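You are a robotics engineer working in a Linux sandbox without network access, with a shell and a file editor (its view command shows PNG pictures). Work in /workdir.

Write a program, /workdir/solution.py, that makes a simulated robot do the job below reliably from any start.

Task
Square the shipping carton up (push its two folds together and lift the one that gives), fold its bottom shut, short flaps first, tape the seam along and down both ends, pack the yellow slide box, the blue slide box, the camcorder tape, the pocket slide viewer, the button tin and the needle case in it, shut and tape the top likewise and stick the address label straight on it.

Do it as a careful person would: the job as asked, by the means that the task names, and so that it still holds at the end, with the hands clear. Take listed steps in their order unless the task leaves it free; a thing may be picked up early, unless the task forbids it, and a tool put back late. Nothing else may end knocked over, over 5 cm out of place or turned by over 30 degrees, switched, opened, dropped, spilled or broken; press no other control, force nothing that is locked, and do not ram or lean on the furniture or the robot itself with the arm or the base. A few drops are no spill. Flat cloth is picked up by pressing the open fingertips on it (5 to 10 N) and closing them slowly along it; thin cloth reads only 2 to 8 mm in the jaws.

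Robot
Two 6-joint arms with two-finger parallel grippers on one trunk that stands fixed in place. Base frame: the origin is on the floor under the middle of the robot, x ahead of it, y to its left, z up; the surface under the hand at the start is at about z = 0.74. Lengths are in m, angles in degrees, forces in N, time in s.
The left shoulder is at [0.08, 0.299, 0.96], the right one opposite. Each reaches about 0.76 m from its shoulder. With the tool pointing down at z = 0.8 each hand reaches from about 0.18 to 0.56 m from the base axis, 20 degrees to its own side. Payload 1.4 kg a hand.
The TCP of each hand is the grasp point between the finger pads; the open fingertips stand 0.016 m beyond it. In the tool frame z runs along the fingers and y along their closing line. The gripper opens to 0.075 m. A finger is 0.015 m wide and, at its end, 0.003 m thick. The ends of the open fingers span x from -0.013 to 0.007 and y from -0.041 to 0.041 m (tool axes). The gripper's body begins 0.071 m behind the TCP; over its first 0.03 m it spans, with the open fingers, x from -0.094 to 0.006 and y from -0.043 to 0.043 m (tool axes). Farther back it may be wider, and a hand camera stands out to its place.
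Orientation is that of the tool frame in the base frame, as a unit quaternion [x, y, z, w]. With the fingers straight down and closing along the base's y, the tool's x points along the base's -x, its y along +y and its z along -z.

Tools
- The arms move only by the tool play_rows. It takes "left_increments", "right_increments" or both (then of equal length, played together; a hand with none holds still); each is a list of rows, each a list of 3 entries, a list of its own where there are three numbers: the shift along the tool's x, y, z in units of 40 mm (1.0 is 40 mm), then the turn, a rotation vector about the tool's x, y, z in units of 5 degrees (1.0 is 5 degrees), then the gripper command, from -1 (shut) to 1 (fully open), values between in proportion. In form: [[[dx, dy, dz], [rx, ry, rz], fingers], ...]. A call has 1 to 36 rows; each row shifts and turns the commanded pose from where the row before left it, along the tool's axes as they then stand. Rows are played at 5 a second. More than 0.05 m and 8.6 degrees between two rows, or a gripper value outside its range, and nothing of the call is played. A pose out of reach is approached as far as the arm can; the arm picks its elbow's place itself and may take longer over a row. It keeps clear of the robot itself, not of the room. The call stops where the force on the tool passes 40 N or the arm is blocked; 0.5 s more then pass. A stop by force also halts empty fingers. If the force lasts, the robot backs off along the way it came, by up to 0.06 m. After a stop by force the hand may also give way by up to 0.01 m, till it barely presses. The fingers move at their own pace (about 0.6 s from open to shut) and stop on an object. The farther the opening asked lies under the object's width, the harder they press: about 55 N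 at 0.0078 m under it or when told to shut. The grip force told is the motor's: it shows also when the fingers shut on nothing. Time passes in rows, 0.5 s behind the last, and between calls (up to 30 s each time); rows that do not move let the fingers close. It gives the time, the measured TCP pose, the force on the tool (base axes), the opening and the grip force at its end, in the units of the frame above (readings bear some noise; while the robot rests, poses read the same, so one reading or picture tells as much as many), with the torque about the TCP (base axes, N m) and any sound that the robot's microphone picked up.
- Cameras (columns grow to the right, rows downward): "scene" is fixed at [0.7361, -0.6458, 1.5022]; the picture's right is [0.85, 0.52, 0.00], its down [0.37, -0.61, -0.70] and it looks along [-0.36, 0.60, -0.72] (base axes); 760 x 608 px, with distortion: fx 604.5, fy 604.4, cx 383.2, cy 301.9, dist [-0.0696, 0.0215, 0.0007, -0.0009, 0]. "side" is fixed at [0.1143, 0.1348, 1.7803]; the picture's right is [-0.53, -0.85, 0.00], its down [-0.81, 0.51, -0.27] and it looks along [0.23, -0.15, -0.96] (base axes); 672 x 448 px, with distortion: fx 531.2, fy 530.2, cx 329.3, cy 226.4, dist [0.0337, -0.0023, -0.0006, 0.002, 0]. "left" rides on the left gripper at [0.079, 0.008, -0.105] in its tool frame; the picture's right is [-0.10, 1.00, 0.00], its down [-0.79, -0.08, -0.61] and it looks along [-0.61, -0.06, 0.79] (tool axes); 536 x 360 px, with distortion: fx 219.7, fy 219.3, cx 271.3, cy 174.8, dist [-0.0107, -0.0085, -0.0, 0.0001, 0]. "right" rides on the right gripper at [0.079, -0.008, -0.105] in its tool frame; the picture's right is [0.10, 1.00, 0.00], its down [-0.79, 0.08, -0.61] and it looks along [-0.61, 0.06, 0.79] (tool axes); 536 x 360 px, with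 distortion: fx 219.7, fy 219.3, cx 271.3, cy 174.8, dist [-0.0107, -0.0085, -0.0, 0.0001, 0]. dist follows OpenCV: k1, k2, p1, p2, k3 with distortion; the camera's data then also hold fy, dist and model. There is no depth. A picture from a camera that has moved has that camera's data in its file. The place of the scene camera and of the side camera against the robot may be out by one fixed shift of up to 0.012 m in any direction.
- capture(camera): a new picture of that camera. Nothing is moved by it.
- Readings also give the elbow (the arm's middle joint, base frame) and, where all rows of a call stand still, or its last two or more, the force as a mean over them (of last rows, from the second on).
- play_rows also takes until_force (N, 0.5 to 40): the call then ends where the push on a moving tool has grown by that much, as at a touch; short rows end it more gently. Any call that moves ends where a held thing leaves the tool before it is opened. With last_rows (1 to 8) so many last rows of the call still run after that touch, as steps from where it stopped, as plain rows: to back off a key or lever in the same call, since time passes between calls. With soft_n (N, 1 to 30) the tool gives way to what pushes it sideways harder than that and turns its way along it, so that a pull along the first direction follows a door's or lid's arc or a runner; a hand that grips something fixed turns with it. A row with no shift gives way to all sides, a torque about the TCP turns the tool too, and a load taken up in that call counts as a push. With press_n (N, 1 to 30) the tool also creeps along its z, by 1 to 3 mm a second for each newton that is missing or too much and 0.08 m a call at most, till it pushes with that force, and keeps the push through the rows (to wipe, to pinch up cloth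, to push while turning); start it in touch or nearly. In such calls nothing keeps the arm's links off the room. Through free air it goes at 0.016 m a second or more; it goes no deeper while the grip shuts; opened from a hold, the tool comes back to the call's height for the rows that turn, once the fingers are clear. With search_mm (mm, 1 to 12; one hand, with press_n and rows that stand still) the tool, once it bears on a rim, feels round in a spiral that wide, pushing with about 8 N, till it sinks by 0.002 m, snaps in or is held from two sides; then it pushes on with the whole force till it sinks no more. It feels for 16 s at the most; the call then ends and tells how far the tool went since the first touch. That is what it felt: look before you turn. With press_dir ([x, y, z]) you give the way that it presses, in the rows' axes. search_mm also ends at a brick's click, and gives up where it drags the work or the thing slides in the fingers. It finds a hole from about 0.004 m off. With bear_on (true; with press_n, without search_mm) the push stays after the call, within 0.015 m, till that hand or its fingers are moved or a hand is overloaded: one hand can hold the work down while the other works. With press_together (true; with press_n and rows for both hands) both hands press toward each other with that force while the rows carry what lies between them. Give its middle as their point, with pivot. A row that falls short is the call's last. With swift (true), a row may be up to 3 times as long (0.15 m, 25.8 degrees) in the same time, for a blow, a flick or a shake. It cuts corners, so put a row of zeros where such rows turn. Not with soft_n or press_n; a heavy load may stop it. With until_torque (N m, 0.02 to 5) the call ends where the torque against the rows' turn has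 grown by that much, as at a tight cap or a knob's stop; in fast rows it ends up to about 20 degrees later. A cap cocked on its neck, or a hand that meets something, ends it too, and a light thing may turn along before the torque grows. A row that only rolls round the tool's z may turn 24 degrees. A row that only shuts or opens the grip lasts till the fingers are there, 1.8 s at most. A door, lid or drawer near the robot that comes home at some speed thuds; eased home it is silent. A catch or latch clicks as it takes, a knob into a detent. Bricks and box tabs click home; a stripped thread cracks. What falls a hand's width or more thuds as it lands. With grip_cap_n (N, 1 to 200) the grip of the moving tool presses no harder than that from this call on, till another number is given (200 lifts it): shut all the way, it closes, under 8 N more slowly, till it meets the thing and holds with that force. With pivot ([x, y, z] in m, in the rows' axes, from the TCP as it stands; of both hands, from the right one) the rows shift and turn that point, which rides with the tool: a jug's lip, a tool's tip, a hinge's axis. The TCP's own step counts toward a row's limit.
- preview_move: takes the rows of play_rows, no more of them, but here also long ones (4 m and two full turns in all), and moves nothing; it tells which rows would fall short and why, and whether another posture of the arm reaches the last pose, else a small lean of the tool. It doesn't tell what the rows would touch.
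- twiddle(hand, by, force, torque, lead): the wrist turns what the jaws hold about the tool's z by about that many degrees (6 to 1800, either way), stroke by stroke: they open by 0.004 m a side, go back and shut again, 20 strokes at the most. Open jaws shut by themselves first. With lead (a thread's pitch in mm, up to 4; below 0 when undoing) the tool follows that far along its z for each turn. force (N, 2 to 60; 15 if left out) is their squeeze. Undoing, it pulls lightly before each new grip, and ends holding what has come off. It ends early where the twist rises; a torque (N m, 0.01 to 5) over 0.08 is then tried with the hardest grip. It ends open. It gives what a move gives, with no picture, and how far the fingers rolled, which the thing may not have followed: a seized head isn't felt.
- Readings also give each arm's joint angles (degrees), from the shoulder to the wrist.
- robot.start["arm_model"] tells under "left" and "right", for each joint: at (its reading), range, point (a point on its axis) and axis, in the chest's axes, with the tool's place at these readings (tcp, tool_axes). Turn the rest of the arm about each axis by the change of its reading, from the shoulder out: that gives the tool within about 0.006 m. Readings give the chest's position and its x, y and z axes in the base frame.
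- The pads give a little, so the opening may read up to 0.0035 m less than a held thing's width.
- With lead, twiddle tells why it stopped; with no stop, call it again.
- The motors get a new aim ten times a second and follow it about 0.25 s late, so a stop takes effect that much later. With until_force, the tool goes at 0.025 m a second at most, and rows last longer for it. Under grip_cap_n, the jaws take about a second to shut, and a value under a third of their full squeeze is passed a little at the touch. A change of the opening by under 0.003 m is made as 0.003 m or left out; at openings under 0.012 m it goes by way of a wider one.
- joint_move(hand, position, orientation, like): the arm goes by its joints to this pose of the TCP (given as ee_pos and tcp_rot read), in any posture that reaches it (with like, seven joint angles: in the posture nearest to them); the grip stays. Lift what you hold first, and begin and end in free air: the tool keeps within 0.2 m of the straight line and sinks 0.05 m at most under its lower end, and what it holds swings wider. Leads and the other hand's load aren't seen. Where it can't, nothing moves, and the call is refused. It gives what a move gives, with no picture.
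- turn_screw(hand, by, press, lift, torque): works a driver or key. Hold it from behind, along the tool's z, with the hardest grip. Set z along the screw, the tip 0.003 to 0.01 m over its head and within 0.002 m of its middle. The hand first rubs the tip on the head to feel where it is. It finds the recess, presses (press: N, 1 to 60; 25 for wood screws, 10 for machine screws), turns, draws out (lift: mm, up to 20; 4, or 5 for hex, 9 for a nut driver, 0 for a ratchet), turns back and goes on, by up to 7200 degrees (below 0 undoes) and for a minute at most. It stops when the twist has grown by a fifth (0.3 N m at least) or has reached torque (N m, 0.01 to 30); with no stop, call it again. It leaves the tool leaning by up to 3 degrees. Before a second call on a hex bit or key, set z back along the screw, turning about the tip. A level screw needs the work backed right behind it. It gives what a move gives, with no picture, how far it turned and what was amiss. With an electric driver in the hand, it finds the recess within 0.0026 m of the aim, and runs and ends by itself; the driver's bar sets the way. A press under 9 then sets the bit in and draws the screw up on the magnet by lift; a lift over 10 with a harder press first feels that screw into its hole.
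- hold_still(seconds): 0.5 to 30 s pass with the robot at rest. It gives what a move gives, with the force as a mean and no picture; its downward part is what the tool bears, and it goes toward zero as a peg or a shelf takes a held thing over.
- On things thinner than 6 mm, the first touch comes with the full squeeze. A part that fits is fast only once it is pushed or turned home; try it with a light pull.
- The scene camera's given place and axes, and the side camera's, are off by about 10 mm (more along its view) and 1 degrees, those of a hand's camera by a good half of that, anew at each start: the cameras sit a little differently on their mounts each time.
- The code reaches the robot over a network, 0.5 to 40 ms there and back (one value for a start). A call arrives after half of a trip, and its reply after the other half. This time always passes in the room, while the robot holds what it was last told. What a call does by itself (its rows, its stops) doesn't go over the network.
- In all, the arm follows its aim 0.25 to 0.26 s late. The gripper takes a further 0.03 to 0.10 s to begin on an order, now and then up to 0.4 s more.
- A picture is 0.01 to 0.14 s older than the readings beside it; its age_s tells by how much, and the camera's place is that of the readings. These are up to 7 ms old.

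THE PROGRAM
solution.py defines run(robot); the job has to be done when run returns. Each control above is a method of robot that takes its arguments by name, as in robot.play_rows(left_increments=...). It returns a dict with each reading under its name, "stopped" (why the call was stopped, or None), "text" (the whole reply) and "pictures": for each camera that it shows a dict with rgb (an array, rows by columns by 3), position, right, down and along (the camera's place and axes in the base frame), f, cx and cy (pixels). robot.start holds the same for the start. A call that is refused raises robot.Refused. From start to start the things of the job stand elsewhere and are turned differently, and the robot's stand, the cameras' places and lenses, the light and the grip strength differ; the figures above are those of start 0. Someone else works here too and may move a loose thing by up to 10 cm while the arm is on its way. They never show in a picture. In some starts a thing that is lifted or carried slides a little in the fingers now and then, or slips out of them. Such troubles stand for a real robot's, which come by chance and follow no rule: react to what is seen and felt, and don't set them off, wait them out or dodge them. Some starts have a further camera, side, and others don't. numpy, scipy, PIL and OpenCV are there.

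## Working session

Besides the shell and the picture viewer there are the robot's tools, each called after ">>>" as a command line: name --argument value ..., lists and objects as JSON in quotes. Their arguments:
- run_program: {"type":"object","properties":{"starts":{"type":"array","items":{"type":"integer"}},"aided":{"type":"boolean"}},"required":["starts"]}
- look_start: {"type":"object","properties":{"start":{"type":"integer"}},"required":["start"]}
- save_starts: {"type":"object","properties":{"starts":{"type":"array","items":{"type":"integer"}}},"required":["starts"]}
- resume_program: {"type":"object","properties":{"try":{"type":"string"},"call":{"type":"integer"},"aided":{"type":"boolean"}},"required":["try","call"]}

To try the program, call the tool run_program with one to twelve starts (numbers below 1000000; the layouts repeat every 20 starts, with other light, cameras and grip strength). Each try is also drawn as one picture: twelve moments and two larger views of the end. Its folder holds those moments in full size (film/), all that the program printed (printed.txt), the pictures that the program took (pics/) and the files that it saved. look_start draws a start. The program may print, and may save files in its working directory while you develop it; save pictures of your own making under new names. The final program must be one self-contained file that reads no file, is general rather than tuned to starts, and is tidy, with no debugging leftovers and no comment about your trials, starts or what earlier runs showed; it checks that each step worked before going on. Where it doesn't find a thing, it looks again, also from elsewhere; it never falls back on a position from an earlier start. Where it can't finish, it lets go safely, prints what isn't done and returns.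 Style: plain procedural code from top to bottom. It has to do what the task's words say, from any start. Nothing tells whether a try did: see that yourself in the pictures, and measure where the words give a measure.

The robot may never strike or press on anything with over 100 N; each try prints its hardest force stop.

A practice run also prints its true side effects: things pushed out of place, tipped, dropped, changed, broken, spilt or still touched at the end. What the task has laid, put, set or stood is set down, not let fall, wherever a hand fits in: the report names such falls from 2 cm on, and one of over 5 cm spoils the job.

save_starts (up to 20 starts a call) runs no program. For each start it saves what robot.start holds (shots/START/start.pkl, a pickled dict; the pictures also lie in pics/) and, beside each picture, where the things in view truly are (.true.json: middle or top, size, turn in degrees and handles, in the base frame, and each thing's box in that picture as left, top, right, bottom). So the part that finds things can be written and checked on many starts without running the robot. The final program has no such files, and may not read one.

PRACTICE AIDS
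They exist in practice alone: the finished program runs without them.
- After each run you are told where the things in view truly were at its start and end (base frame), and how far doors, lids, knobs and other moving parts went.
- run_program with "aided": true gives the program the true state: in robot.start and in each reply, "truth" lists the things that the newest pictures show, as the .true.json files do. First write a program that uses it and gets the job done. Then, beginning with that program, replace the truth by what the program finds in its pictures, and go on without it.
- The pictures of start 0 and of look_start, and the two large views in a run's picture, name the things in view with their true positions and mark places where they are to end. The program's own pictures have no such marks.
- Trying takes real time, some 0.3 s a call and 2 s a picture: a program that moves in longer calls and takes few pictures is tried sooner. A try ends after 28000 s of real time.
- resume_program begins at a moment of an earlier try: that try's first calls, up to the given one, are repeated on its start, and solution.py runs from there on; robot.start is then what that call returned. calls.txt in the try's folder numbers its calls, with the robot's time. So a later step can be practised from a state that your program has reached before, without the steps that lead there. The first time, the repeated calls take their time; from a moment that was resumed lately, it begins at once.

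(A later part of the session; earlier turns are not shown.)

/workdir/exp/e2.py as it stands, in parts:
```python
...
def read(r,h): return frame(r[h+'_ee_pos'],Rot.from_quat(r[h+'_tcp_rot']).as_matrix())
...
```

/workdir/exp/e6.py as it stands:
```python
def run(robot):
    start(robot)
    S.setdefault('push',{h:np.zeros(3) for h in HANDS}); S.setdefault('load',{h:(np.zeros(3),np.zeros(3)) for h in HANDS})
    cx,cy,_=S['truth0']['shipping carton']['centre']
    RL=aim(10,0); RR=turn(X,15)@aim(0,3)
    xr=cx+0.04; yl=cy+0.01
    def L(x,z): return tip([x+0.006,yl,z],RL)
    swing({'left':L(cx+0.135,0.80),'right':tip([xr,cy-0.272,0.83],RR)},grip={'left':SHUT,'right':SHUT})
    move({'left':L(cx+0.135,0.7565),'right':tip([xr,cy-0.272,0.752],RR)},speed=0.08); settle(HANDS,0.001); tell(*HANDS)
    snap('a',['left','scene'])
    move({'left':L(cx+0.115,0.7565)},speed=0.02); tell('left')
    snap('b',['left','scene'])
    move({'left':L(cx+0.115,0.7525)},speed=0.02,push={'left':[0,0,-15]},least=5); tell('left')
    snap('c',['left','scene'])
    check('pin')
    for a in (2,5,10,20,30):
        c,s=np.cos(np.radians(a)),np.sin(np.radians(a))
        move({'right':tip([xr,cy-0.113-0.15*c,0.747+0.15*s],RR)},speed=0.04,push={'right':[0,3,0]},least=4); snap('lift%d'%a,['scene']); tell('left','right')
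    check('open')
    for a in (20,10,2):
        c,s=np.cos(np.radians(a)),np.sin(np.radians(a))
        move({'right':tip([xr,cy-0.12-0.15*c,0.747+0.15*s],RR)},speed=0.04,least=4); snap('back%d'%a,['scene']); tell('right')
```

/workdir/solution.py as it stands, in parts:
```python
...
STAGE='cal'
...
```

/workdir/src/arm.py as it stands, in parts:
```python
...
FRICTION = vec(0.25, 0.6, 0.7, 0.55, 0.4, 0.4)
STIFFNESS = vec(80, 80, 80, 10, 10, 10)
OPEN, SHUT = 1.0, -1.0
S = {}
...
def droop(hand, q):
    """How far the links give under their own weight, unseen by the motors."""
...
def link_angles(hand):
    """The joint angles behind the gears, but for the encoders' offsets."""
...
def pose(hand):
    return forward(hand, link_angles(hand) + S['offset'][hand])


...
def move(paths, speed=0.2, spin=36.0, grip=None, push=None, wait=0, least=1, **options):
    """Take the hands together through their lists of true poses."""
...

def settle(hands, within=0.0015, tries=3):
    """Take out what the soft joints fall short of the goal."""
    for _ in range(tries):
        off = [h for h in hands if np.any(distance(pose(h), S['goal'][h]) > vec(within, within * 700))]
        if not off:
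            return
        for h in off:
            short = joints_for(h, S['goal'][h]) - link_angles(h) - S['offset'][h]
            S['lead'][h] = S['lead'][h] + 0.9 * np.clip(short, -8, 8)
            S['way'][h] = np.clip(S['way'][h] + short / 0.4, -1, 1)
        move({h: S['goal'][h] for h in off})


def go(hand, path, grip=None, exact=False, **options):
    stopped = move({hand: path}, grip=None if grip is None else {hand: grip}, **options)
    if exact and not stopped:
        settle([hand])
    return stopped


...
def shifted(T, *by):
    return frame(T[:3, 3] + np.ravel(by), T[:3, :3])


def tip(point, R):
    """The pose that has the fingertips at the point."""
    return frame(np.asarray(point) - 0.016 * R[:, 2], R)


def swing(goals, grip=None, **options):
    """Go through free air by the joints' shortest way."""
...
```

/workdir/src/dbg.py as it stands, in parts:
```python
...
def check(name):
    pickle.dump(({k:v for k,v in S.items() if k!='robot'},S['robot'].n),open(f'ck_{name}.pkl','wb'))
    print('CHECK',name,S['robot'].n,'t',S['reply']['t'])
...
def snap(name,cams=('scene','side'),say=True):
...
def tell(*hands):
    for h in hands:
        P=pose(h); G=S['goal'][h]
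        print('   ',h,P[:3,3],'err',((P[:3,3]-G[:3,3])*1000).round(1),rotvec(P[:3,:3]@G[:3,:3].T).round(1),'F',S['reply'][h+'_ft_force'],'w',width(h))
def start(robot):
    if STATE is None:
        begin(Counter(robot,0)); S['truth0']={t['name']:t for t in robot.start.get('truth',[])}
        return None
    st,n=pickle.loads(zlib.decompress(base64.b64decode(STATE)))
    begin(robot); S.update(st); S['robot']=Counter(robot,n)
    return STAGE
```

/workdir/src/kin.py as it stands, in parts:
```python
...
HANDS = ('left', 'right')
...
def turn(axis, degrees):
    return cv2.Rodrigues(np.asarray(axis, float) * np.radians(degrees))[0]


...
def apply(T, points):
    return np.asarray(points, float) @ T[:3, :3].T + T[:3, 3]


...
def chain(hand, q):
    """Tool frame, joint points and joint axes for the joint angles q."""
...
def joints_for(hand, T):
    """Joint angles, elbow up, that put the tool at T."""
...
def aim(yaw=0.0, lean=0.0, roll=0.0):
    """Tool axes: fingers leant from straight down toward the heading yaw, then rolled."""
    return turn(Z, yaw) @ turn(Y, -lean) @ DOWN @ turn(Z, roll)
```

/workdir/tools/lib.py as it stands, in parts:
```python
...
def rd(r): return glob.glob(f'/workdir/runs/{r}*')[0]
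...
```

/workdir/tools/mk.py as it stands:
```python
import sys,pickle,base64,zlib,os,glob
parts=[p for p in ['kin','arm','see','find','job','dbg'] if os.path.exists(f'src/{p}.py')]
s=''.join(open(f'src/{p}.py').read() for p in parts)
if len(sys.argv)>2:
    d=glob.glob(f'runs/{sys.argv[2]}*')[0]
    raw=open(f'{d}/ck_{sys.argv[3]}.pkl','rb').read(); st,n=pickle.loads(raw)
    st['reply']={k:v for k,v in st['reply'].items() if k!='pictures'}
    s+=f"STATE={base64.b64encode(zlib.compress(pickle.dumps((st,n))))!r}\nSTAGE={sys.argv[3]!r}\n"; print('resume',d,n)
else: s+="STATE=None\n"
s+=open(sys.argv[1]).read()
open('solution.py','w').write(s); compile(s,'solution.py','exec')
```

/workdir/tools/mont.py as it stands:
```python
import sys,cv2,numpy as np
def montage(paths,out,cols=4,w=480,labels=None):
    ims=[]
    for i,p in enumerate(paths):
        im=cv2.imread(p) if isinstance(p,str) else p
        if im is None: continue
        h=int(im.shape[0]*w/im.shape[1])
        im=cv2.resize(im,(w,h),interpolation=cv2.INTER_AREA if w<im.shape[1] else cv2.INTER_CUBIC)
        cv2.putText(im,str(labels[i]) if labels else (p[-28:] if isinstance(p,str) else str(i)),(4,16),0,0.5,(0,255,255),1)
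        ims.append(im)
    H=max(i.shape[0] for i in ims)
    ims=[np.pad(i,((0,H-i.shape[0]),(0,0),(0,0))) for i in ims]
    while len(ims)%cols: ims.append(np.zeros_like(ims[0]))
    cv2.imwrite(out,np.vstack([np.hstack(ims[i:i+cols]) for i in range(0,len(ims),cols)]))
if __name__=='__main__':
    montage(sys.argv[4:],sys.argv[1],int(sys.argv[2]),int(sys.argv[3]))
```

```bash
cd /workdir && cat > /tmp/r.py <<'E'
exec(open('/workdir/tools/lib.py').read())
np.set_printoptions(precision=1,floatmode='fixed')
log=pickle.load(open(rd('010')+'/log.pkl','rb')); c0=log[0][1][:3,3]; q0=joints_for('left',log[0][1])
for tag,C,R,q,t,F in log: print(tag,*((C[:3,3]-c0)*1000).round(1),'|',*((R[:3,3]-c0)*1000).round(1),'|',*(joints_for('left',C)-q).round(1))
E
python3 /tmp/r.py
```

```text
zero 0.0 0.0 0.0 | -1.1 2.9 0.9 | -0.2 0.6 -0.7 0.1 -0.4 -0.3
zero 0.0 0.0 0.0 | -1.1 2.9 0.9 | -0.2 0.6 -0.7 0.1 -0.4 -0.3
zero 0.0 0.0 0.0 | -1.1 2.9 0.9 | -0.2 0.6 -0.7 0.1 -0.4 -0.3
zero 0.0 0.0 0.0 | -1.1 2.9 0.9 | -0.2 0.6 -0.7 0.1 -0.4 -0.3
dn1 0.0 0.0 -1.0 | -1.0 3.1 -0.2 | -0.2 0.5 -0.6 -0.1 -0.4 -0.3
dn1 0.0 0.0 -2.0 | -1.0 3.2 -0.5 | -0.2 0.6 -0.4 -0.2 -0.4 -0.3
dn1 0.0 0.0 -3.0 | -0.8 3.2 -1.0 | -0.2 0.4 -0.3 -0.4 -0.4 -0.3
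dn1 0.0 0.0 -4.0 | -0.6 3.1 -1.4 | -0.2 0.5 -0.2 -0.5 -0.4 -0.3
dn1 0.0 0.0 -5.0 | -0.2 2.8 -2.9 | -0.2 0.4 -0.0 -0.4 -0.4 -0.3
dn1 0.0 0.0 -6.0 | 0.9 2.2 -3.2 | -0.2 0.5 0.1 -0.3 -0.4 -0.3
dn1 0.0 0.0 -7.0 | 1.5 1.8 -3.7 | -0.2 0.4 0.2 -0.3 -0.4 -0.3
dn1 0.0 0.0 -8.0 | 1.5 1.8 -3.7 | -0.2 0.5 0.3 -0.5 -0.4 -0.3
dn1 0.0 0.0 -9.0 | 2.4 1.7 -4.6 | -0.2 0.6 0.4 -0.3 -0.4 -0.3
dn1 0.0 0.0 -10.0 | 2.6 1.6 -5.0 | -0.2 0.6 0.5 -0.4 -0.4 -0.3
dn1 0.0 0.0 -11.0 | 2.6 1.5 -7.0 | -0.2 0.4 0.4 -0.3 -0.4 -0.3
dn1 0.0 0.0 -12.0 | 2.6 1.5 -7.4 | -0.2 0.5 0.5 -0.4 -0.4 -0.3
dn1 0.0 0.0 -13.0 | 3.0 1.4 -8.6 | -0.2 0.5 0.5 -0.3 -0.4 -0.3
dn1 0.0 0.0 -14.0 | 2.7 1.4 -9.5 | -0.2 0.5 0.5 -0.4 -0.4 -0.3
dn1 0.0 0.0 -15.0 | 2.9 1.5 -10.4 | -0.2 0.4 0.6 -0.5 -0.4 -0.3
dn1 0.0 0.0 -16.0 | 2.8 1.4 -11.5 | -0.2 0.5 0.6 -0.4 -0.4 -0.3
zero 0.0 0.0 -16.0 | 2.8 1.4 -11.5 | -0.2 0.5 0.6 -0.4 -0.4 -0.3
zero 0.0 0.0 -16.0 | 2.8 1.4 -11.5 | -0.2 0.5 0.6 -0.4 -0.4 -0.3
zero 0.0 0.0 -16.0 | 2.8 1.4 -11.5 | -0.2 0.5 0.6 -0.4 -0.4 -0.3
up1 0.0 0.0 -15.0 | 2.7 1.3 -11.3 | -0.2 0.4 0.4 -0.3 -0.4 -0.3
up1 0.0 0.0 -14.0 | 2.8 1.4 -11.4 | -0.2 0.4 0.3 -0.1 -0.4 -0.3
up1 0.0 0.0 -13.0 | 2.7 1.4 -11.3 | -0.2 0.3 0.2 0.1 -0.4 -0.3
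up1 0.0 0.0 -12.0 | 2.6 1.4 -11.3 | -0.2 0.2 0.1 0.3 -0.4 -0.3
up1 0.0 0.0 -11.0 | 2.1 1.7 -10.8 | -0.2 0.1 -0.1 0.4 -0.4 -0.3
up1 0.0 0.0 -10.0 | 1.1 2.3 -10.8 | -0.2 0.1 -0.2 0.3 -0.4 -0.3
up1 0.0 0.0 -9.0 | 0.1 2.6 -10.7 | -0.2 -0.0 -0.3 0.3 -0.4 -0.3
up1 0.0 0.0 -8.0 | -0.3 2.9 -10.3 | -0.2 -0.1 -0.4 0.2 -0.4 -0.3
up1 0.0 0.0 -7.0 | -0.4 3.1 -10.2 | -0.2 -0.2 -0.5 0.4 -0.4 -0.3
up1 0.0 0.0 -6.0 | -0.7 3.0 -9.6 | -0.2 -0.2 -0.5 0.3 -0.4 -0.3
up1 0.0 0.0 -5.0 | -0.7 2.9 -8.4 | -0.2 -0.3 -0.4 0.2 -0.4 -0.3
up1 0.0 0.0 -4.0 | -0.9 3.0 -8.0 | -0.2 -0.4 -0.5 0.2 -0.4 -0.3
up1 0.0 0.0 -3.0 | -1.2 3.1 -7.9 | -0.2 -0.5 -0.6 0.4 -0.4 -0.3
up1 0.0 0.0 -2.0 | -0.6 3.1 -6.3 | -0.2 -0.5 -0.3 0.1 -0.4 -0.3
up1 0.0 0.0 -1.0 | -1.5 3.2 -6.0 | -0.2 -0.6 -0.5 0.1 -0.4 -0.3
up1 0.0 0.0 0.0 | -1.4 3.2 -6.1 | -0.2 -0.7 -0.6 0.3 -0.4 -0.3
up1 0.0 0.0 1.0 | -1.0 3.0 -4.9 | -0.2 -0.7 -0.4 0.2 -0.4 -0.3
up1 0.0 0.0 2.0 | -1.3 3.7 -4.6 | -0.3 -0.8 -0.5 0.2 -0.4 -0.4
up1 0.0 0.0 3.0 | -1.0 3.2 -4.1 | -0.2 -0.9 -0.5 0.4 -0.4 -0.3
up1 0.0 0.0 4.0 | -1.6 3.5 -3.0 | -0.2 -0.8 -0.5 0.2 -0.4 -0.3
dn1x5 0.0 0.0 3.0 | -1.5 3.3 -3.1 | -0.2 -0.8 -0.3 0.1 -0.4 -0.3
dn1x5 0.0 0.0 2.0 | -1.4 3.2 -3.1 | -0.2 -0.7 -0.2 -0.1 -0.4 -0.3
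dn1x5 0.0 0.0 1.0 | -1.4 3.1 -3.2 | -0.2 -0.6 -0.1 -0.3 -0.4 -0.3
dn1x5 0.0 0.0 0.0 | -1.1 3.1 -3.3 | -0.2 -0.7 0.1 -0.4 -0.4 -0.3
dn1x5 0.0 0.0 -1.0 | -0.6 2.9 -3.6 | -0.2 -0.6 0.2 -0.5 -0.4 -0.3
dn1x5 0.0 0.0 -2.0 | 0.3 2.4 -3.6 | -0.2 -0.5 0.4 -0.4 -0.4 -0.3
dn1x5 0.0 0.0 -3.0 | 1.4 1.9 -3.7 | -0.2 -0.5 0.5 -0.4 -0.4 -0.3
dn1x5 0.0 0.0 -4.0 | 1.9 1.6 -3.9 | -0.2 -0.4 0.6 -0.4 -0.4 -0.3
dn1x5 0.0 0.0 -5.0 | 2.6 1.2 -4.2 | -0.2 -0.3 0.7 -0.4 -0.4 -0.3
dn1x5 0.0 0.0 -6.0 | 2.5 1.3 -4.4 | -0.2 -0.2 0.8 -0.6 -0.4 -0.3
dn1x5 0.0 0.0 -7.0 | 3.1 0.9 -4.6 | -0.1 -0.2 0.9 -0.6 -0.4 -0.3
dn1x5 0.0 0.0 -8.0 | 3.4 0.8 -5.3 | -0.2 -0.1 0.9 -0.6 -0.4 -0.3
dn1x5 0.0 0.0 -9.0 | 2.7 1.0 -6.6 | -0.2 -0.0 0.7 -0.5 -0.4 -0.3
dn1x5 0.0 0.0 -10.0 | 2.8 0.8 -7.1 | -0.2 0.1 0.7 -0.5 -0.4 -0.3
dn1x5 0.0 0.0 -11.0 | 3.3 0.6 -7.2 | -0.2 0.1 0.8 -0.5 -0.4 -0.3
dn1x5 0.0 0.0 -12.0 | 3.0 0.3 -7.9 | -0.1 0.2 0.8 -0.5 -0.4 -0.2
up3x3 0.0 0.0 -9.0 | 2.8 0.2 -7.7 | -0.1 -0.0 0.4 -0.0 -0.4 -0.2
up3x3 0.0 0.0 -6.0 | 0.9 1.5 -7.5 | -0.1 -0.2 0.1 0.1 -0.4 -0.2
up3x3 0.0 0.0 -3.0 | -0.7 2.0 -6.3 | -0.1 -0.5 -0.2 0.1 -0.4 -0.2
up3x3 0.0 0.0 0.0 | -0.4 2.0 -4.9 | -0.1 -0.7 -0.2 0.2 -0.4 -0.2
up3x3 0.0 0.0 3.0 | -0.5 1.9 -3.0 | -0.1 -0.8 -0.2 0.3 -0.4 -0.2
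up3x3 0.0 0.0 6.0 | -0.5 1.6 -0.2 | 0.0 -1.0 -0.2 0.2 -0.4 -0.2
up3x3 0.0 0.0 9.0 | -1.3 2.0 1.4 | 0.0 -1.1 -0.2 0.1 -0.4 -0.1
up3x3 0.0 0.0 12.0 | -1.5 2.3 4.0 | 0.0 -1.2 -0.2 0.2 -0.4 -0.1
up3x3 0.0 0.0 15.0 | -0.7 1.8 7.7 | -0.1 -1.2 0.0 0.0 -0.4 -0.2
up3x3 0.0 0.0 18.0 | -1.5 1.8 9.8 | 0.0 -1.2 -0.2 0.2 -0.4 -0.1
dn3 0.0 0.0 15.0 | -1.2 1.7 9.6 | 0.0 -1.1 0.2 -0.3 -0.4 -0.1
dn3 0.0 0.0 12.0 | 0.5 1.0 9.2 | 0.0 -0.9 0.7 -0.5 -0.4 -0.1
dn3 0.0 0.0 9.0 | 2.1 -0.1 7.9 | 0.0 -0.7 0.9 -0.4 -0.4 -0.1
dn3 0.0 0.0 6.0 | 2.5 -0.1 6.8 | 0.0 -0.6 1.0 -0.7 -0.4 -0.1
dn3 0.0 0.0 3.0 | 2.1 0.0 4.2 | 0.0 -0.4 0.9 -0.6 -0.4 -0.1
dn3 0.0 0.0 0.0 | 2.6 -0.2 2.5 | 0.0 -0.2 0.9 -0.6 -0.4 -0.1
dn3 0.0 0.0 -3.0 | 2.8 -0.3 0.2 | 0.0 0.0 0.8 -0.4 -0.4 -0.1
dn3 0.0 0.0 -6.0 | 3.7 -0.6 -1.1 | 0.0 0.2 1.1 -0.6 -0.4 -0.1
dn3 0.0 0.0 -9.0 | 3.7 -0.6 -4.8 | 0.0 0.1 1.0 -0.5 -0.4 -0.1
dn3 0.0 0.0 -12.0 | 3.5 -0.7 -7.8 | 0.0 0.1 1.0 -0.5 -0.4 -0.1
y1 0.0 1.0 -12.0 | 3.5 -0.7 -7.9 | 0.2 0.0 1.1 -0.6 -0.4 0.1
y1 0.0 2.0 -12.0 | 3.5 -0.1 -8.1 | 0.2 -0.1 1.1 -0.6 -0.4 0.2
y1 0.0 3.0 -12.0 | 3.1 0.7 -8.4 | 0.2 -0.2 1.2 -0.6 -0.4 0.3
y1 0.0 4.0 -12.0 | 2.8 1.6 -9.4 | 0.3 -0.2 1.1 -0.5 -0.4 0.5
y1 0.0 5.0 -12.0 | 2.9 1.9 -9.4 | 0.4 -0.3 1.2 -0.6 -0.4 0.5
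y1 0.0 6.0 -12.0 | 1.6 2.8 -10.8 | 0.5 -0.4 0.9 -0.5 -0.4 0.6
y1 0.0 7.0 -12.0 | 1.8 4.1 -10.8 | 0.5 -0.5 1.0 -0.5 -0.4 0.6
y1 0.0 8.0 -12.0 | 2.0 4.7 -11.2 | 0.5 -0.6 1.1 -0.6 -0.4 0.6
y1 0.0 9.0 -12.0 | 2.3 5.2 -11.3 | 0.5 -0.7 1.2 -0.7 -0.4 0.7
y1 0.0 10.0 -12.0 | 1.5 6.9 -12.2 | 0.5 -0.7 1.2 -0.6 -0.5 0.6
y1 0.0 11.0 -12.0 | 2.0 8.1 -12.2 | 0.4 -0.8 1.2 -0.6 -0.5 0.5
y1 0.0 12.0 -12.0 | 1.1 9.0 -13.2 | 0.5 -0.9 1.1 -0.7 -0.5 0.7
y1 0.0 13.0 -12.0 | 0.8 10.7 -13.7 | 0.4 -1.0 1.0 -0.6 -0.5 0.6
y1 0.0 14.0 -12.0 | 1.2 11.6 -13.9 | 0.4 -1.1 1.1 -0.6 -0.5 0.5
x1 1.0 14.0 -12.0 | 1.3 11.9 -13.9 | 0.5 -0.9 0.9 -0.5 -0.5 0.6
x1 2.0 14.0 -12.0 | 1.6 12.7 -14.0 | 0.3 -0.7 0.6 -0.5 -0.5 0.6
x1 3.0 14.0 -12.0 | 1.6 12.8 -14.0 | 0.4 -0.5 0.3 -0.4 -0.5 0.6
x1 4.0 14.0 -12.0 | 2.2 12.4 -13.6 | 0.5 -0.3 0.1 -0.3 -0.5 0.7
x1 5.0 14.0 -12.0 | 4.3 12.5 -12.1 | 0.4 -0.1 0.2 -0.3 -0.5 0.5
x1 6.0 14.0 -12.0 | 5.6 12.1 -11.3 | 0.5 0.1 0.1 -0.1 -0.5 0.6
x1 7.0 14.0 -12.0 | 6.7 12.7 -10.7 | 0.3 0.2 0.1 -0.2 -0.5 0.6
x1 8.0 14.0 -12.0 | 8.0 12.3 -10.6 | 0.4 0.1 0.1 -0.2 -0.5 0.6
x1 9.0 14.0 -12.0 | 8.6 12.3 -10.8 | 0.5 0.1 0.2 -0.1 -0.5 0.6
x1 10.0 14.0 -12.0 | 10.1 12.2 -11.0 | 0.4 0.1 0.2 -0.1 -0.5 0.5
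x1 11.0 14.0 -12.0 | 10.8 12.0 -10.4 | 0.5 0.2 0.1 -0.1 -0.5 0.6
x1 12.0 14.0 -12.0 | 11.6 11.6 -10.3 | 0.5 0.2 0.2 -0.2 -0.5 0.7
x1 13.0 14.0 -12.0 | 13.0 12.1 -10.2 | 0.5 0.2 0.2 -0.2 -0.5 0.6
x1 14.0 14.0 -12.0 | 13.8 11.5 -10.5 | 0.6 0.1 0.3 -0.3 -0.5 0.7
tiny 14.0 14.0 -11.9 | 14.3 12.3 -10.4 | 0.5 0.1 0.3 -0.1 -0.5 0.6
tiny 14.0 14.0 -12.0 | 14.3 12.3 -10.4 | 0.5 0.1 0.3 -0.2 -0.5 0.6
tiny 14.0 14.0 -11.9 | 14.3 12.3 -10.4 | 0.5 0.1 0.3 -0.1 -0.5 0.6
tiny 14.0 14.0 -12.0 | 14.3 12.3 -10.4 | 0.5 0.1 0.3 -0.2 -0.5 0.6
tiny 14.0 14.0 -11.9 | 14.4 12.3 -10.5 | 0.5 -0.0 0.4 -0.2 -0.5 0.6
tiny 14.0 14.0 -12.0 | 14.4 12.3 -10.5 | 0.5 -0.0 0.4 -0.3 -0.5 0.6
tiny 14.0 14.0 -11.9 | 14.4 12.3 -10.5 | 0.5 -0.0 0.4 -0.2 -0.5 0.6
tiny 14.0 14.0 -12.0 | 14.4 12.3 -10.5 | 0.5 -0.0 0.4 -0.3 -0.5 0.6
```

```bash
cd /workdir && python3 - <<'E'
s=open('src/arm.py').read()
a=s.index('def settle'); b=s.index('def go(')
s=s[:a]+'''def settle(hands, within=0.0015, tries=5):
    """Take out what the soft joints fall short of the goal."""
    for _ in range(tries):
        short = {h: S['goal'][h][:3, 3] - pose(h)[:3, 3] for h in hands}
        off = [h for h in hands if np.any(abs(short[h]) > within)]
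        if not off:
            return
        for h in off:
            beyond = shifted(S['goal'][h], np.clip(short[h], -0.008, 0.008))
            S['lead'][h] = S['lead'][h] + joints_for(h, beyond) - joints_for(h, S['goal'][h])
        move({h: S['goal'][h] for h in off})


'''+s[b:]
open('src/arm.py','w').write(s)
s=open('src/dbg.py').read()
s=s.replace("    return STAGE","    S.setdefault('push',{h:np.zeros(3) for h in HANDS})\n    return STAGE")
open('src/dbg.py','w').write(s)
E
sed -i 's/xr=cx+0.04/xr=cx-0.03/; s/RR=turn(X,15)@aim(0,3)/RR=turn(X,15)@aim(0,10)/' exp/e6.py; python3 tools/mk.py exp/e6.py 005 cal
```

```text
resume runs/005_start14 51
```

>>> resume_program --try "005_start14" --call 51 --aided true

```text
start 14: the program ran to its end; ended at 90 s after 31 calls; force stops 0; side effects: keep board is still touched; keep carton front top is still touched; picture: runs/011_start14/film.png
truly, at the start (base frame, m): shipping carton middle [0.313, 0.042, 0.751], turned -90.0 degrees; yellow slide box middle [0.533, 0.291, 0.762], turned 116.0 degrees; shipping carton inside top [0.271, 0.042, 0.827], turned -90.0 degrees; blue slide box middle [0.485, 0.381, 0.764], turned 169.0 degrees; camcorder tape middle [0.336, 0.228, 0.758], turned 0.0 degrees; pocket slide viewer middle [0.231, 0.227, 0.766], turned -90.0 degrees; button tin middle [0.268, 0.307, 0.762], turned -74.0 degrees; needle case middle [0.345, 0.374, 0.759], turned 103.0 degrees; address label middle [0.421, -0.457, 0.824], turned -90.0 degrees; shipping carton back bottom flap middle [0.227, -0.108, 0.76], turned to 0.0 degrees (shut 90.0, open 0.0); shipping carton back wall middle [0.314, -0.107, 0.76], turned to 178.0 degrees (shut 90.0, open 0.0); shipping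 carton front bottom flap middle [0.226, 0.042, 0.751], turned to 0.0 degrees (shut 90.0, open 0.0); packing board middle [0.343, -0.062, 0.744], turned -90.0 degrees; shipping carton left bottom flap middle [0.23, 0.077, 0.757], turned to 0.0 degrees (shut 90.0, open 0.0); shipping carton left wall middle [0.312, 0.078, 0.757], turned to 2.0 degrees (shut 90.0, open 0.0); shipping carton right bottom flap middle [0.232, -0.143, 0.753], turned to -0.0 degrees (shut 90.0, open 0.0)
truly, at the end (base frame, m): shipping carton middle [0.307, 0.048, 0.751], turned -88.0 degrees; yellow slide box middle [0.533, 0.291, 0.762], turned 116.0 degrees; shipping carton inside top [0.265, 0.047, 0.827], turned -88.0 degrees; blue slide box middle [0.485, 0.381, 0.764], turned 169.0 degrees; camcorder tape middle [0.336, 0.228, 0.758], turned 0.0 degrees; pocket slide viewer middle [0.231, 0.227, 0.766], turned -90.0 degrees; button tin middle [0.268, 0.307, 0.762], turned -74.0 degrees; needle case middle [0.345, 0.374, 0.759], turned 103.0 degrees; address label middle [0.421, -0.457, 0.824], turned -90.0 degrees; shipping carton front top flap middle [0.393, 0.051, 0.751], turned to -0.0 degrees (shut 90.0, open 0.0); shipping carton left top flap middle [0.388, 0.086, 0.757], turned to 0.0 degrees (shut 90.0, open 0.0); shipping carton right bottom flap middle [0.231, -0.14, 0.753], turned to -0.0 degrees (shut 90.0, open 0.0); shipping carton right wall middle [0.313, -0.137, 0.753], turned to 2.0 degrees (shut 90.0, open 0.0); red tape gun middle [0.354, -0.315, 0.778], turned 5.0 degrees; shipping carton left wall middle [0.306, 0.083, 0.757], turned to 2.0 degrees (shut 90.0, open 0.0); shipping carton back wall middle [0.312, -0.102, 0.76], turned to 178.0 degrees (shut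 90.0, open 0.0)
truly, parts that move: shipping carton back bottom flap turns from 90 (shut) to 0 (open) degrees: 0 at the start, 0 to 0 on the way, 0 at the end; shipping carton back wall turns from 90 (shut) to 0 (open) degrees: 178 at the start, 178 to 178 on the way, 178 at the end; shipping carton front bottom flap turns from 90 (shut) to 0 (open) degrees: 0 at the start, 0 to 0 on the way, 0 at the end; shipping carton left bottom flap turns from 90 (shut) to 0 (open) degrees: 0 at the start, 0 to 0 on the way, 0 at the end; shipping carton left wall turns from 90 (shut) to 0 (open) degrees: 2 at the start, 2 to 2 on the way, 2 at the end; shipping carton right bottom flap turns from 90 (shut) to 0 (open) degrees: -0 at the start, -0 to -0 on the way, -0 at the end; shipping carton right wall turns from 90 (shut) to 0 (open) degrees: 2 at the start, 2 to 2 on the way, 2 at the end; shipping carton right top flap turns from 90 (shut) to 0 (open) degrees: -0 at the start, -0 to -0 on the way, -0 at the end
    left [0.455 0.051 0.773] err [ 0.7 -0.5  0.6] [-0.1 -0.4  0.2] F [1.2, -0.2, 1.6] w 0.0
    right [ 0.28  -0.234  0.766] err [-0.7  0.3 -1. ] [-0.3  0.8 -0.1] F [1.3, 0.1, -1.9] w 0.0
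0 a [0.313, 0.042, 0.751] -90.0 0 ftf=0 ltf=0 rw=2 rbf=0 bw=178 bbf=0
    left [0.436 0.055 0.767] err [ 2.1  2.6 -5.1] [0.1 0.2 0.3] F [3.0, -0.8, -0.1] w 0.0
1 b [0.308, 0.042, 0.751] -88.0 0 ftf=0 ltf=0 rbf=0 rw=2 bw=178 bbf=0
    left [0.435 0.055 0.762] err [ 0.7  3.4 -6.1] [0.2 0.1 0.3] F [1.5, 0.8, 15.7] w 0.0
2 c [0.307, 0.042, 0.751] -87.0 0 ftf=0 ltf=0 rbf=0 rw=2 bbf=0 bw=178
CHECK pin 66 t 78.5
3 lift2 [0.307, 0.047, 0.751] -88.0 0 ftf=0 ltf=0 rbf=0 rw=2 bbf=0 bw=178 lw=2
    left [0.434 0.055 0.762] err [ 0.4  2.8 -6.1] [0.2 0.1 0.3] F [2.9, 0.0, 15.5] w 0.0
    right [ 0.276 -0.219  0.769] err [-4.5  6.4  1.4] [ 1.8  1.4 -0.1] F [-0.1, -0.5, -0.2] w 0.0
4 lift5 [0.307, 0.048, 0.751] -88.0 0 ftf=0 ltf=0 rw=2 rbf=0 bw=178 bbf=0
    left [0.434 0.055 0.762] err [ 0.4  2.8 -6.1] [0.2 0.1 0.3] F [1.2, -1.1, 14.4] w 0.0
    right [ 0.281 -0.216  0.781] err [1.2 8.4 5.7] [2.6 0.3 0. ] F [-0.3, -0.9, -1.6] w 0.0
5 lift10 [0.307, 0.048, 0.751] -88.0 0 ftf=0 ltf=0 rw=2 rbf=0 bw=178 bbf=0
    left [0.434 0.055 0.762] err [ 0.4  2.8 -6.1] [0.2 0.1 0.3] F [3.2, -1.1, 14.3] w 0.0
    right [ 0.284 -0.213  0.796] err [3.6 9.5 7.8] [ 2.8 -0.1  0.2] F [0.1, 1.0, -1.5] w 0.0
6 lift20 [0.307, 0.048, 0.751] -88.0 0 ftf=0 ltf=0 rw=2 rbf=0 bw=178 bbf=0 lw=2
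    left [0.434 0.055 0.762] err [ 0.4  2.8 -6.1] [0.2 0.1 0.3] F [4.1, -1.5, 14.7] w 0.0
    right [ 0.284 -0.206  0.822] err [3.3 9.8 8.7] [ 3.  -0.3  0.3] F [-1.3, 0.1, -1.1] w 0.0
7 lift30 [0.307, 0.048, 0.751] -88.0 0 ftf=0 ltf=0 rw=2 rbf=0 bw=178 lw=2 bbf=0
    left [0.434 0.055 0.762] err [ 0.4  2.8 -6.1] [0.2 0.1 0.3] F [2.5, -0.7, 15.1] w 0.0
    right [ 0.283 -0.195  0.846] err [ 3.  10.3  9.1] [ 3.3 -0.4  0.4] F [0.4, 0.2, -2.1] w 0.0
CHECK open 76 t 85.5
8 back20 [0.307, 0.048, 0.751] -88.0 0 ftf=0 ltf=0 rbf=0 rw=2 lw=2 bw=178
    right [ 0.279 -0.221  0.818] err [-1.3  2.3  4.2] [1.  0.2 0.4] F [-0.8, 0.9, 0.9] w 0.0
9 back10 [0.307, 0.048, 0.751] -88.0 0 ftf=0 ltf=0 rbf=0 rw=2 lw=2 bw=178
    right [ 0.278 -0.229  0.792] err [-1.7  0.6  3.7] [0.6 0.4 0.2] F [-1.8, 0.0, 1.0] w 0.0
10 back2 [0.307, 0.048, 0.751] -88.0 0 ftf=0 ltf=0 rbf=0 rw=2 lw=2 bw=178
    right [ 0.279 -0.231  0.772] err [-0.7  0.5  4.2] [0.5 0.4 0.2] F [-0.2, 0.0, 1.5] w 0.0
```

```bash
cd /workdir && cat > exp/e6.py <<'E'
def run(robot):
    start(robot)
    S.setdefault('load',{h:(np.zeros(3),np.zeros(3)) for h in HANDS})
    cx,cy,_=S['truth0']['shipping carton']['centre']
    RL=aim(10,0); RR=turn(X,8)@aim(0,10)
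    xr=cx-0.02; yl=cy-0.0
    def L(x,z): return tip([x+0.006,yl,z],RL)
    swing({'left':L(cx+0.145,0.80),'right':tip([xr,cy-0.272,0.83],RR)},grip={'left':SHUT,'right':SHUT})
    move({'left':L(cx+0.130,0.76),'right':tip([xr,cy-0.272,0.752],RR)},speed=0.08); settle(HANDS,0.001); tell(*HANDS)
    move({'left':L(cx+0.126,0.7565)},speed=0.02); settle(['left'],0.001); tell('left')
    move({'left':L(cx+0.116,0.7565)},speed=0.02); settle(['left'],0.001); tell('left')
    snap('b',['left','scene'])
    move({'left':L(cx+0.114,0.7525)},speed=0.02,push={'left':[0,0,-15]},least=5); tell('left')
    snap('c',['left','scene'])
    check('pin')
    for a in (2,5,10,20,30):
        c,s=np.cos(np.radians(a)),np.sin(np.radians(a))
        move({'right':tip([xr,cy-0.113-0.15*c,0.742+0.15*s],RR)},speed=0.04,push={'right':[2,4,0]},least=4); snap('lift%d'%a,['scene']); tell('left','right')
    check('open')
    for a in (20,10,2):
        c,s=np.cos(np.radians(a)),np.sin(np.radians(a))
        move({'right':tip([xr,cy-0.12-0.15*c,0.747+0.15*s],RR)},speed=0.04,least=4); snap('back%d'%a,['scene'])
E
python3 tools/mk.py exp/e6.py 005 cal
```

```text
resume runs/005_start14 51
```

>>> resume_program --try "005_start14" --call 51 --aided true

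```text
start 14: the program ran to its end; ended at 92 s after 32 calls; force stops 0; side effects: keep board is still touched; picture: runs/012_start14/film.png
truly, at the start (base frame, m): shipping carton middle [0.313, 0.042, 0.751], turned -90.0 degrees; yellow slide box middle [0.533, 0.291, 0.762], turned 116.0 degrees; shipping carton inside top [0.271, 0.042, 0.827], turned -90.0 degrees; blue slide box middle [0.485, 0.381, 0.764], turned 169.0 degrees; camcorder tape middle [0.336, 0.228, 0.758], turned 0.0 degrees; pocket slide viewer middle [0.231, 0.227, 0.766], turned -90.0 degrees; button tin middle [0.268, 0.307, 0.762], turned -74.0 degrees; needle case middle [0.345, 0.374, 0.759], turned 103.0 degrees; address label middle [0.421, -0.457, 0.824], turned -90.0 degrees; shipping carton back bottom flap middle [0.227, -0.108, 0.76], turned to 0.0 degrees (shut 90.0, open 0.0); shipping carton back wall middle [0.314, -0.107, 0.76], turned to 178.0 degrees (shut 90.0, open 0.0); shipping carton front bottom flap middle [0.226, 0.042, 0.751], turned to 0.0 degrees (shut 90.0, open 0.0); packing board middle [0.343, -0.062, 0.744], turned -90.0 degrees; shipping carton left bottom flap middle [0.23, 0.077, 0.757], turned to 0.0 degrees (shut 90.0, open 0.0); shipping carton left wall middle [0.312, 0.078, 0.757], turned to 2.0 degrees (shut 90.0, open 0.0); shipping carton right bottom flap middle [0.232, -0.143, 0.753], turned to -0.0 degrees (shut 90.0, open 0.0)
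truly, at the end (base frame, m): shipping carton middle [0.308, 0.057, 0.751], turned -91.0 degrees; yellow slide box middle [0.533, 0.291, 0.762], turned 116.0 degrees; shipping carton inside top [0.266, 0.058, 0.828], turned -91.0 degrees; blue slide box middle [0.485, 0.381, 0.764], turned 169.0 degrees; camcorder tape middle [0.336, 0.228, 0.758], turned 0.0 degrees; pocket slide viewer middle [0.231, 0.227, 0.766], turned -90.0 degrees; button tin middle [0.268, 0.307, 0.762], turned -74.0 degrees; needle case middle [0.345, 0.374, 0.759], turned 103.0 degrees; address label middle [0.421, -0.457, 0.824], turned -90.0 degrees; shipping carton front top flap middle [0.395, 0.055, 0.751], turned to -0.0 degrees (shut 90.0, open 0.0); shipping carton left top flap middle [0.391, 0.09, 0.757], turned to 0.4 degrees (shut 90.0, open 0.0); shipping carton right wall middle [0.305, -0.128, 0.754], turned to 2.0 degrees (shut 90.0, open 0.0); red tape gun middle [0.354, -0.315, 0.778], turned 5.0 degrees; shipping carton right bottom flap middle [0.222, -0.127, 0.753], turned to -0.3 degrees (shut 90.0, open 0.0); packing board middle [0.343, -0.062, 0.744], turned -90.0 degrees; shipping carton back wall middle [0.305, -0.093, 0.76], turned to 178.0 degrees (shut 90.0, open 0.0)
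truly, parts that move: shipping carton back bottom flap turns from 90 (shut) to 0 (open) degrees: 0 at the start, 0 to 0 on the way, 0 at the end; shipping carton back wall turns from 90 (shut) to 0 (open) degrees: 178 at the start, 178 to 178 on the way, 178 at the end; shipping carton front bottom flap turns from 90 (shut) to 0 (open) degrees: 0 at the start, 0 to 0 on the way, 0 at the end; shipping carton left bottom flap turns from 90 (shut) to 0 (open) degrees: 0 at the start, 0 to 0 on the way, 0 at the end; shipping carton left wall turns from 90 (shut) to 0 (open) degrees: 2 at the start, 2 to 2 on the way, 2 at the end; shipping carton right bottom flap turns from 90 (shut) to 0 (open) degrees: -0 at the start, -0.3 to -0 on the way, -0.3 at the end; shipping carton right wall turns from 90 (shut) to 0 (open) degrees: 2 at the start, 2 to 2 on the way, 2 at the end; shipping carton right top flap turns from 90 (shut) to 0 (open) degrees: -0 at the start, -0 to -0 on the way, -0 at the end
    left [0.448 0.043 0.776] err [-0.9  1.1  0.3] [0.2 0.6 0.5] F [1.6, -0.8, -0.6] w 0.0
    right [ 0.29  -0.231  0.767] err [ 0.1  0.7 -0.6] [-0.   0.5  0. ] F [-0.6, 0.0, 0.2] w 0.0
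    left [0.445 0.043 0.773] err [-0.3  0.7  0.1] [0.1 0.6 0.4] F [5.2, -2.6, -0.8] w 0.0
    left [0.435 0.042 0.772] err [ 0.1  0.1 -0.2] [-0.   0.2  0.5] F [2.7, -0.8, -0.5] w 0.0
0 b [0.311, 0.042, 0.751] -89.0 0 ftf=0 ltf=0 rw=2 rbf=0 bw=178 lw=2
    left [0.435 0.043 0.766] err [ 1.8  0.7 -2.1] [ 0.1 -0.3  0.4] F [4.2, -1.0, 13.2] w 0.0
1 c [0.311, 0.042, 0.751] -89.0 0 ftf=0 ltf=0 rw=2 rbf=0 bw=178 lw=2
CHECK pin 67 t 80.6
2 lift2 [0.311, 0.042, 0.751] -89.0 0 ftf=0 ltf=0 rw=2 rbf=0 bw=178 rtf=0
    left [0.435 0.043 0.766] err [ 1.9  0.8 -2.1] [ 0.1 -0.3  0.4] F [3.1, -0.7, 12.3] w 0.0
    right [ 0.299 -0.219  0.768] err [9.2 3.9 4.9] [ 1.1 -1.3 -0. ] F [-2.8, -6.1, 4.4] w 0.0
3 lift5 [0.311, 0.042, 0.755] -89.0 2 ftf=0 ltf=0 rw=2 rbf=0 bw=178 rtf=0
    left [0.435 0.043 0.766] err [ 2.   0.9 -2. ] [ 0.1 -0.3  0.4] F [3.9, -0.7, 14.2] w 0.0
    right [ 0.3   -0.219  0.773] err [10.3  3.7  2.7] [ 0.8 -1.  -0. ] F [-1.8, -2.6, -2.8] w 0.0
4 lift10 [0.312, 0.042, 0.768] -89.0 8 ftf=0 ltf=0 rw=2 rbf=0 bw=178 rtf=0
    left [0.436 0.043 0.766] err [ 3.1  1.2 -2. ] [ 0.3 -0.6  0.4] F [3.5, -1.5, 13.3] w 0.0
    right [ 0.302 -0.218  0.788] err [12.1  2.5  4.3] [ 0.6 -1.4 -0. ] F [0.0, -5.3, -3.2] w 0.0
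5 lift20 [0.317, 0.044, 0.79] -90.0 19 ftf=0 ltf=0 rw=2 rbf=0 bw=178 rtf=0
    left [0.437 0.043 0.766] err [ 3.9  1.3 -2.2] [ 0.4 -0.8  0.4] F [3.1, -0.5, 11.9] w 0.0
    right [ 0.306 -0.216  0.814] err [16.2 -1.9  5.3] [-0.4 -2.6 -0.2] F [-0.9, -5.0, -1.9] w 0.0
6 lift30 [0.308, 0.057, 0.751] -91.0 0 ftf=0 ltf=0 rw=2 bw=178 rtf=0 btf=0
    left [0.437 0.045 0.763] err [ 3.5  2.6 -5.6] [ 0.6 -0.9  0.4] F [1.5, -0.3, 12.8] w 0.0
    right [ 0.317 -0.187  0.846] err [26.3 16.3 13.2] [ 3.6 -4.7  0.1] F [0.5, -1.4, -0.9] w 0.0
CHECK open 77 t 87.5
7 back20 [0.308, 0.057, 0.751] -91.0 0 ftf=0 ltf=0 rw=2 rbf=0 btf=0
8 back10 [0.308, 0.057, 0.751] -91.0 0 ftf=0 ltf=0 rw=2 rbf=0 btf=0
9 back2 [0.308, 0.057, 0.751] -91.0 0 ftf=0 ltf=0 rw=2 rbf=0 bw=178
```

```bash
cd /workdir && cat > exp/e8.py <<'E'
def run(robot):
    start(robot)
    S.setdefault('load',{h:(np.zeros(3),np.zeros(3)) for h in HANDS})
    cx,cy,_=S['truth0']['shipping carton']['centre']
    RL=aim(-40,10); RR=aim(-10,0)
    y=cy-0.17
    def R(x,z): return tip([x+0.006,y,z],RR)
    swing({'left':tip([cx,cy+0.09,0.80],RL),'right':R(cx+0.135,0.82)},grip={'left':SHUT,'right':SHUT})
    move({'left':tip([cx+0.03,cy+0.09,0.757],RL),'right':R(cx+0.135,0.752)},speed=0.08,grip={'left':OPEN})
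    move({'left':S['goal']['left']},push={'left':[0,0,-20]},least=3); settle(['right'])
    snap('a',['right','scene'])
    def arc(a,r): return R(cx+0.047+r*np.cos(np.radians(a)),0.751+r*np.sin(np.radians(a)))
    for a in (0,10,20,30,45,60):
        move({'right':arc(a,0.068)},speed=0.03); snap('lift%d'%a,['right','side']); tell('right')
    check('flap')
    for a,z in ((75,0.815),(90,0.82),(100,0.82)):
        move({'right':R(cx+0.047+(z-0.76)/np.tan(np.radians(a)),z)},speed=0.03); snap('lift%d'%a,['right','side']); tell('right')
    move({'right':R(cx+0.13,0.82)},speed=0.03); snap('back',['right','side'])
    move({'right':R(cx+0.12,0.88)},speed=0.05); snap('back',['right','side'])
    S['robot'].hold_still(seconds=10); snap('back',['scene','side'])
    check('end')
E
python3 tools/mk.py exp/e8.py 005 cal
```

```text
resume runs/005_start14 51
```

>>> resume_program --try "005_start14" --call 51 --aided true

```text
start 14: the program ran to its end; ended at 99 s after 41 calls; force stops 0; side effects: keep carton left is still touched; picture: runs/013_start14/film.png
truly, at the start (base frame, m): shipping carton middle [0.313, 0.042, 0.751], turned -90.0 degrees; yellow slide box middle [0.533, 0.291, 0.762], turned 116.0 degrees; shipping carton inside top [0.271, 0.042, 0.827], turned -90.0 degrees; blue slide box middle [0.485, 0.381, 0.764], turned 169.0 degrees; camcorder tape middle [0.336, 0.228, 0.758], turned 0.0 degrees; pocket slide viewer middle [0.231, 0.227, 0.766], turned -90.0 degrees; button tin middle [0.268, 0.307, 0.762], turned -74.0 degrees; needle case middle [0.345, 0.374, 0.759], turned 103.0 degrees; address label middle [0.421, -0.457, 0.824], turned -90.0 degrees; shipping carton back bottom flap middle [0.227, -0.108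, 0.76], turned to 0.0 degrees (shut 90.0, open 0.0); shipping carton back wall middle [0.314, -0.107, 0.76], turned to 178.0 degrees (shut 90.0, open 0.0); shipping carton front bottom flap middle [0.226, 0.042, 0.751], turned to 0.0 degrees (shut 90.0, open 0.0); packing board middle [0.343, -0.062, 0.744], turned -90.0 degrees; shipping carton left bottom flap middle [0.23, 0.077, 0.757], turned to 0.0 degrees (shut 90.0, open 0.0); shipping carton left wall middle [0.312, 0.078, 0.757], turned to 2.0 degrees (shut 90.0, open 0.0); shipping carton right bottom flap middle [0.232, -0.143, 0.753], turned to -0.0 degrees (shut 90.0, open 0.0)
truly, at the end (base frame, m): shipping carton middle [0.311, 0.041, 0.751], turned -90.0 degrees; yellow slide box middle [0.533, 0.29, 0.762], turned 116.0 degrees; shipping carton inside top [0.269, 0.042, 0.827], turned -90.0 degrees; blue slide box middle [0.485, 0.381, 0.764], turned 169.0 degrees; camcorder tape middle [0.336, 0.228, 0.758], turned 0.0 degrees; pocket slide viewer middle [0.231, 0.227, 0.766], turned -90.0 degrees; button tin middle [0.268, 0.307, 0.762], turned -74.0 degrees; needle case middle [0.345, 0.374, 0.759], turned 103.0 degrees; address label middle [0.421, -0.457, 0.824], turned -90.0 degrees; shipping carton left wall middle [0.311, 0.076, 0.757], turned to 2.0 degrees (shut 90.0, open 0.0); shipping carton left top flap middle [0.393, 0.076, 0.757], turned to 0.0 degrees (shut 90.0, open 0.0); shipping carton front top flap middle [0.397, 0.04, 0.751], turned to 0.0 degrees (shut 90.0, open 0.0); shipping carton left bottom flap middle [0.228, 0.077, 0.757], turned to 0.0 degrees (shut 90.0, open 0.0); shipping carton back top flap middle [0.396, -0.109, 0.761], turned to -1.0 degrees (shut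 90.0, open 0.0); shipping carton front bottom flap middle [0.224, 0.042, 0.751], turned to 0.0 degrees (shut 90.0, open 0.0); shipping carton back wall middle [0.309, -0.109, 0.76], turned to 178.0 degrees (shut 90.0, open 0.0)
truly, parts that move: shipping carton back bottom flap turns from 90 (shut) to 0 (open) degrees: 0 at the start, 0 to 0 on the way, 0 at the end; shipping carton back wall turns from 90 (shut) to 0 (open) degrees: 178 at the start, 178 to 178 on the way, 178 at the end; shipping carton front bottom flap turns from 90 (shut) to 0 (open) degrees: 0 at the start, 0 to 0 on the way, 0 at the end; shipping carton left bottom flap turns from 90 (shut) to 0 (open) degrees: 0 at the start, 0 to 0 on the way, 0 at the end; shipping carton left wall turns from 90 (shut) to 0 (open) degrees: 2 at the start, 2 to 2 on the way, 2 at the end; shipping carton right bottom flap turns from 90 (shut) to 0 (open) degrees: -0 at the start, -0 to -0 on the way, -0 at the end; shipping carton right wall turns from 90 (shut) to 0 (open) degrees: 2 at the start, 2 to 2 on the way, 2 at the end; shipping carton right top flap turns from 90 (shut) to 0 (open) degrees: -0 at the start, -0 to -0 on the way, -0 at the end
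0 a [0.313, 0.042, 0.751] -90.0 0 btf=0 lw=2 ltf=0 ftf=0 lbf=0 rw=2
1 lift0 [0.313, 0.042, 0.751] -90.0 0 btf=0 lw=2 ltf=0 ftf=0 lbf=0 rw=2
    right [ 0.445 -0.129  0.764] err [11.3 -1.3 -3.4] [ 0.7 -2.2 -0.3] F [3.8, -0.1, 0.3] w 0.0
2 lift10 [0.311, 0.042, 0.751] -90.0 0 btf=-3 lw=2 ltf=0 ftf=0 lbf=0 rw=2
    right [ 0.441 -0.131  0.771] err [ 7.8 -3.  -8. ] [ 0.1 -1.5 -0.5] F [1.9, -0.5, -3.1] w 0.0
3 lift20 [0.311, 0.042, 0.751] -91.0 0 btf=-1 lw=2 ltf=0 ftf=0 rw=2 bw=178
    right [ 0.429 -0.131  0.786] err [-1.2 -3.1 -4.1] [-0.6  0.2 -0.2] F [1.1, 0.7, 0.0] w 0.0
4 lift30 [0.311, 0.042, 0.751] -91.0 0 btf=-1 lw=2 ltf=0 ftf=0 rw=2 bw=178
    right [ 0.423 -0.131  0.797] err [-2.2 -2.8 -4.4] [-0.5  0.4 -0.3] F [2.0, 2.2, -0.3] w 0.0
5 lift45 [0.311, 0.042, 0.751] -91.0 0 btf=-1 lw=2 ltf=0 ftf=0 rw=2 bw=178
    right [ 0.412 -0.131  0.81 ] err [-2.3 -3.1 -4.8] [-0.6  0.4 -0.2] F [2.2, 1.4, -1.3] w 0.0
6 lift60 [0.311, 0.042, 0.751] -91.0 0 lw=2 btf=-1 ltf=0 ftf=0 bw=178 rw=2
    right [ 0.398 -0.131  0.821] err [-2.5 -2.5 -4.5] [-0.5  0.5 -0.1] F [2.0, 0.3, -1.2] w 0.0
CHECK flap 74 t 79.3
7 lift75 [0.311, 0.042, 0.751] -91.0 0 lw=2 ltf=0 btf=-1 bw=178 rw=2 ftf=0
    right [ 0.38  -0.13   0.827] err [-0.6 -2.  -3.9] [-0.3  0.5  0. ] F [2.4, 0.7, -0.5] w 0.0
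8 lift90 [0.311, 0.042, 0.751] -91.0 0 lw=2 ltf=0 btf=-1 bw=178 rw=2 ftf=0
    right [ 0.366 -0.131  0.832] err [-0.1 -2.7 -4.2] [-0.2  0.4 -0.1] F [1.9, 1.2, -0.9] w 0.0
9 lift100 [0.311, 0.042, 0.751] -91.0 0 lw=2 ltf=0 btf=-1 bw=178 rw=2 ftf=0
    right [ 0.355 -0.13   0.832] err [-0.8 -1.7 -4.3] [-0.3  0.4 -0. ] F [1.5, 0.7, -0.2] w 0.0
10 back [0.311, 0.041, 0.751] -91.0 0 lw=2 ltf=0 btf=-1 ftf=0 lbf=0 fbf=0
11 back [0.311, 0.041, 0.751] -90.0 0 lw=2 ltf=0 ftf=0 lbf=0 btf=-1 fbf=0 bw=178
12 back [0.311, 0.041, 0.751] -90.0 0 lw=2 ltf=0 ftf=0 lbf=0 btf=-1 fbf=0 bw=178
CHECK end 92 t 88.8
```

```bash
cd /workdir && cat > exp/e8.py <<'E'
def force(h):
    q=link_angles(h)-droop(h,link_angles(h)); T,P,A=chain(h,q+S['offset'][h])
    tau=np.radians(joints_for(h,S['command'][h])-q)*STIFFNESS
    J=np.cross(A,apply(T,[0,0,0.016])-P); w=1/(np.radians(FRICTION)*STIFFNESS)
    return np.linalg.lstsq(J*w[:,None],tau*w,rcond=None)[0].round(1)
def run(robot):
    start(robot)
    S.setdefault('load',{h:(np.zeros(3),np.zeros(3)) for h in HANDS})
    cx,cy,_=S['truth0']['shipping carton']['centre']
    RL=aim(-30,10); RR=aim(-5,0)
    y=cy-0.15
    def R(x,z): return tip([x+0.006,y,z],RR)
    swing({'left':tip([cx,cy+0.04,0.80],RL),'right':R(cx+0.135,0.82)},grip={'left':SHUT,'right':SHUT})
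    move({'left':tip([cx-0.01,cy+0.03,0.759],RL),'right':R(cx+0.135,0.751)},speed=0.08,grip={'left':OPEN})
    move({'left':S['goal']['left']},push={'left':[0,0,-28]},least=3); settle(['right'])
    def arc(a,r,d=0.008): c,s=np.cos(np.radians(a)),np.sin(np.radians(a)); return R(cx+0.047+r*c+d*s,0.759+r*s-d*c)
    for a in (0,10,20,30,45,60):
        c,s=np.cos(np.radians(a)),np.sin(np.radians(a)); N=5*max(0,1-a/60)
        move({'right':arc(a,0.075-0.012*s),'left':S['goal']['left']},speed=0.03,least=4,push={'right':[-N*c,0,-N*s],'left':[N,0,-28]}); snap('lift%d'%a,['right','side']); tell('right'); print(force('right'))
    check('flap')
    for a in (75,90,105,120,105,90,75,60,45):
        move({'right':R(cx+0.047+0.055/np.tan(np.radians(a))+0.002 if a<=90 else cx+0.047+0.075*np.cos(np.radians(a)),0.815)},speed=0.03); snap('lift%d'%a,['right']); print(force('right'))
    move({'right':R(cx+0.12,0.88)},speed=0.05); snap('back',['right','side'])
    S['robot'].hold_still(seconds=10); snap('back',['scene','side'])
    check('end')
E
python3 tools/mk.py exp/e8.py 005 cal
```

```text
resume runs/005_start14 51
```

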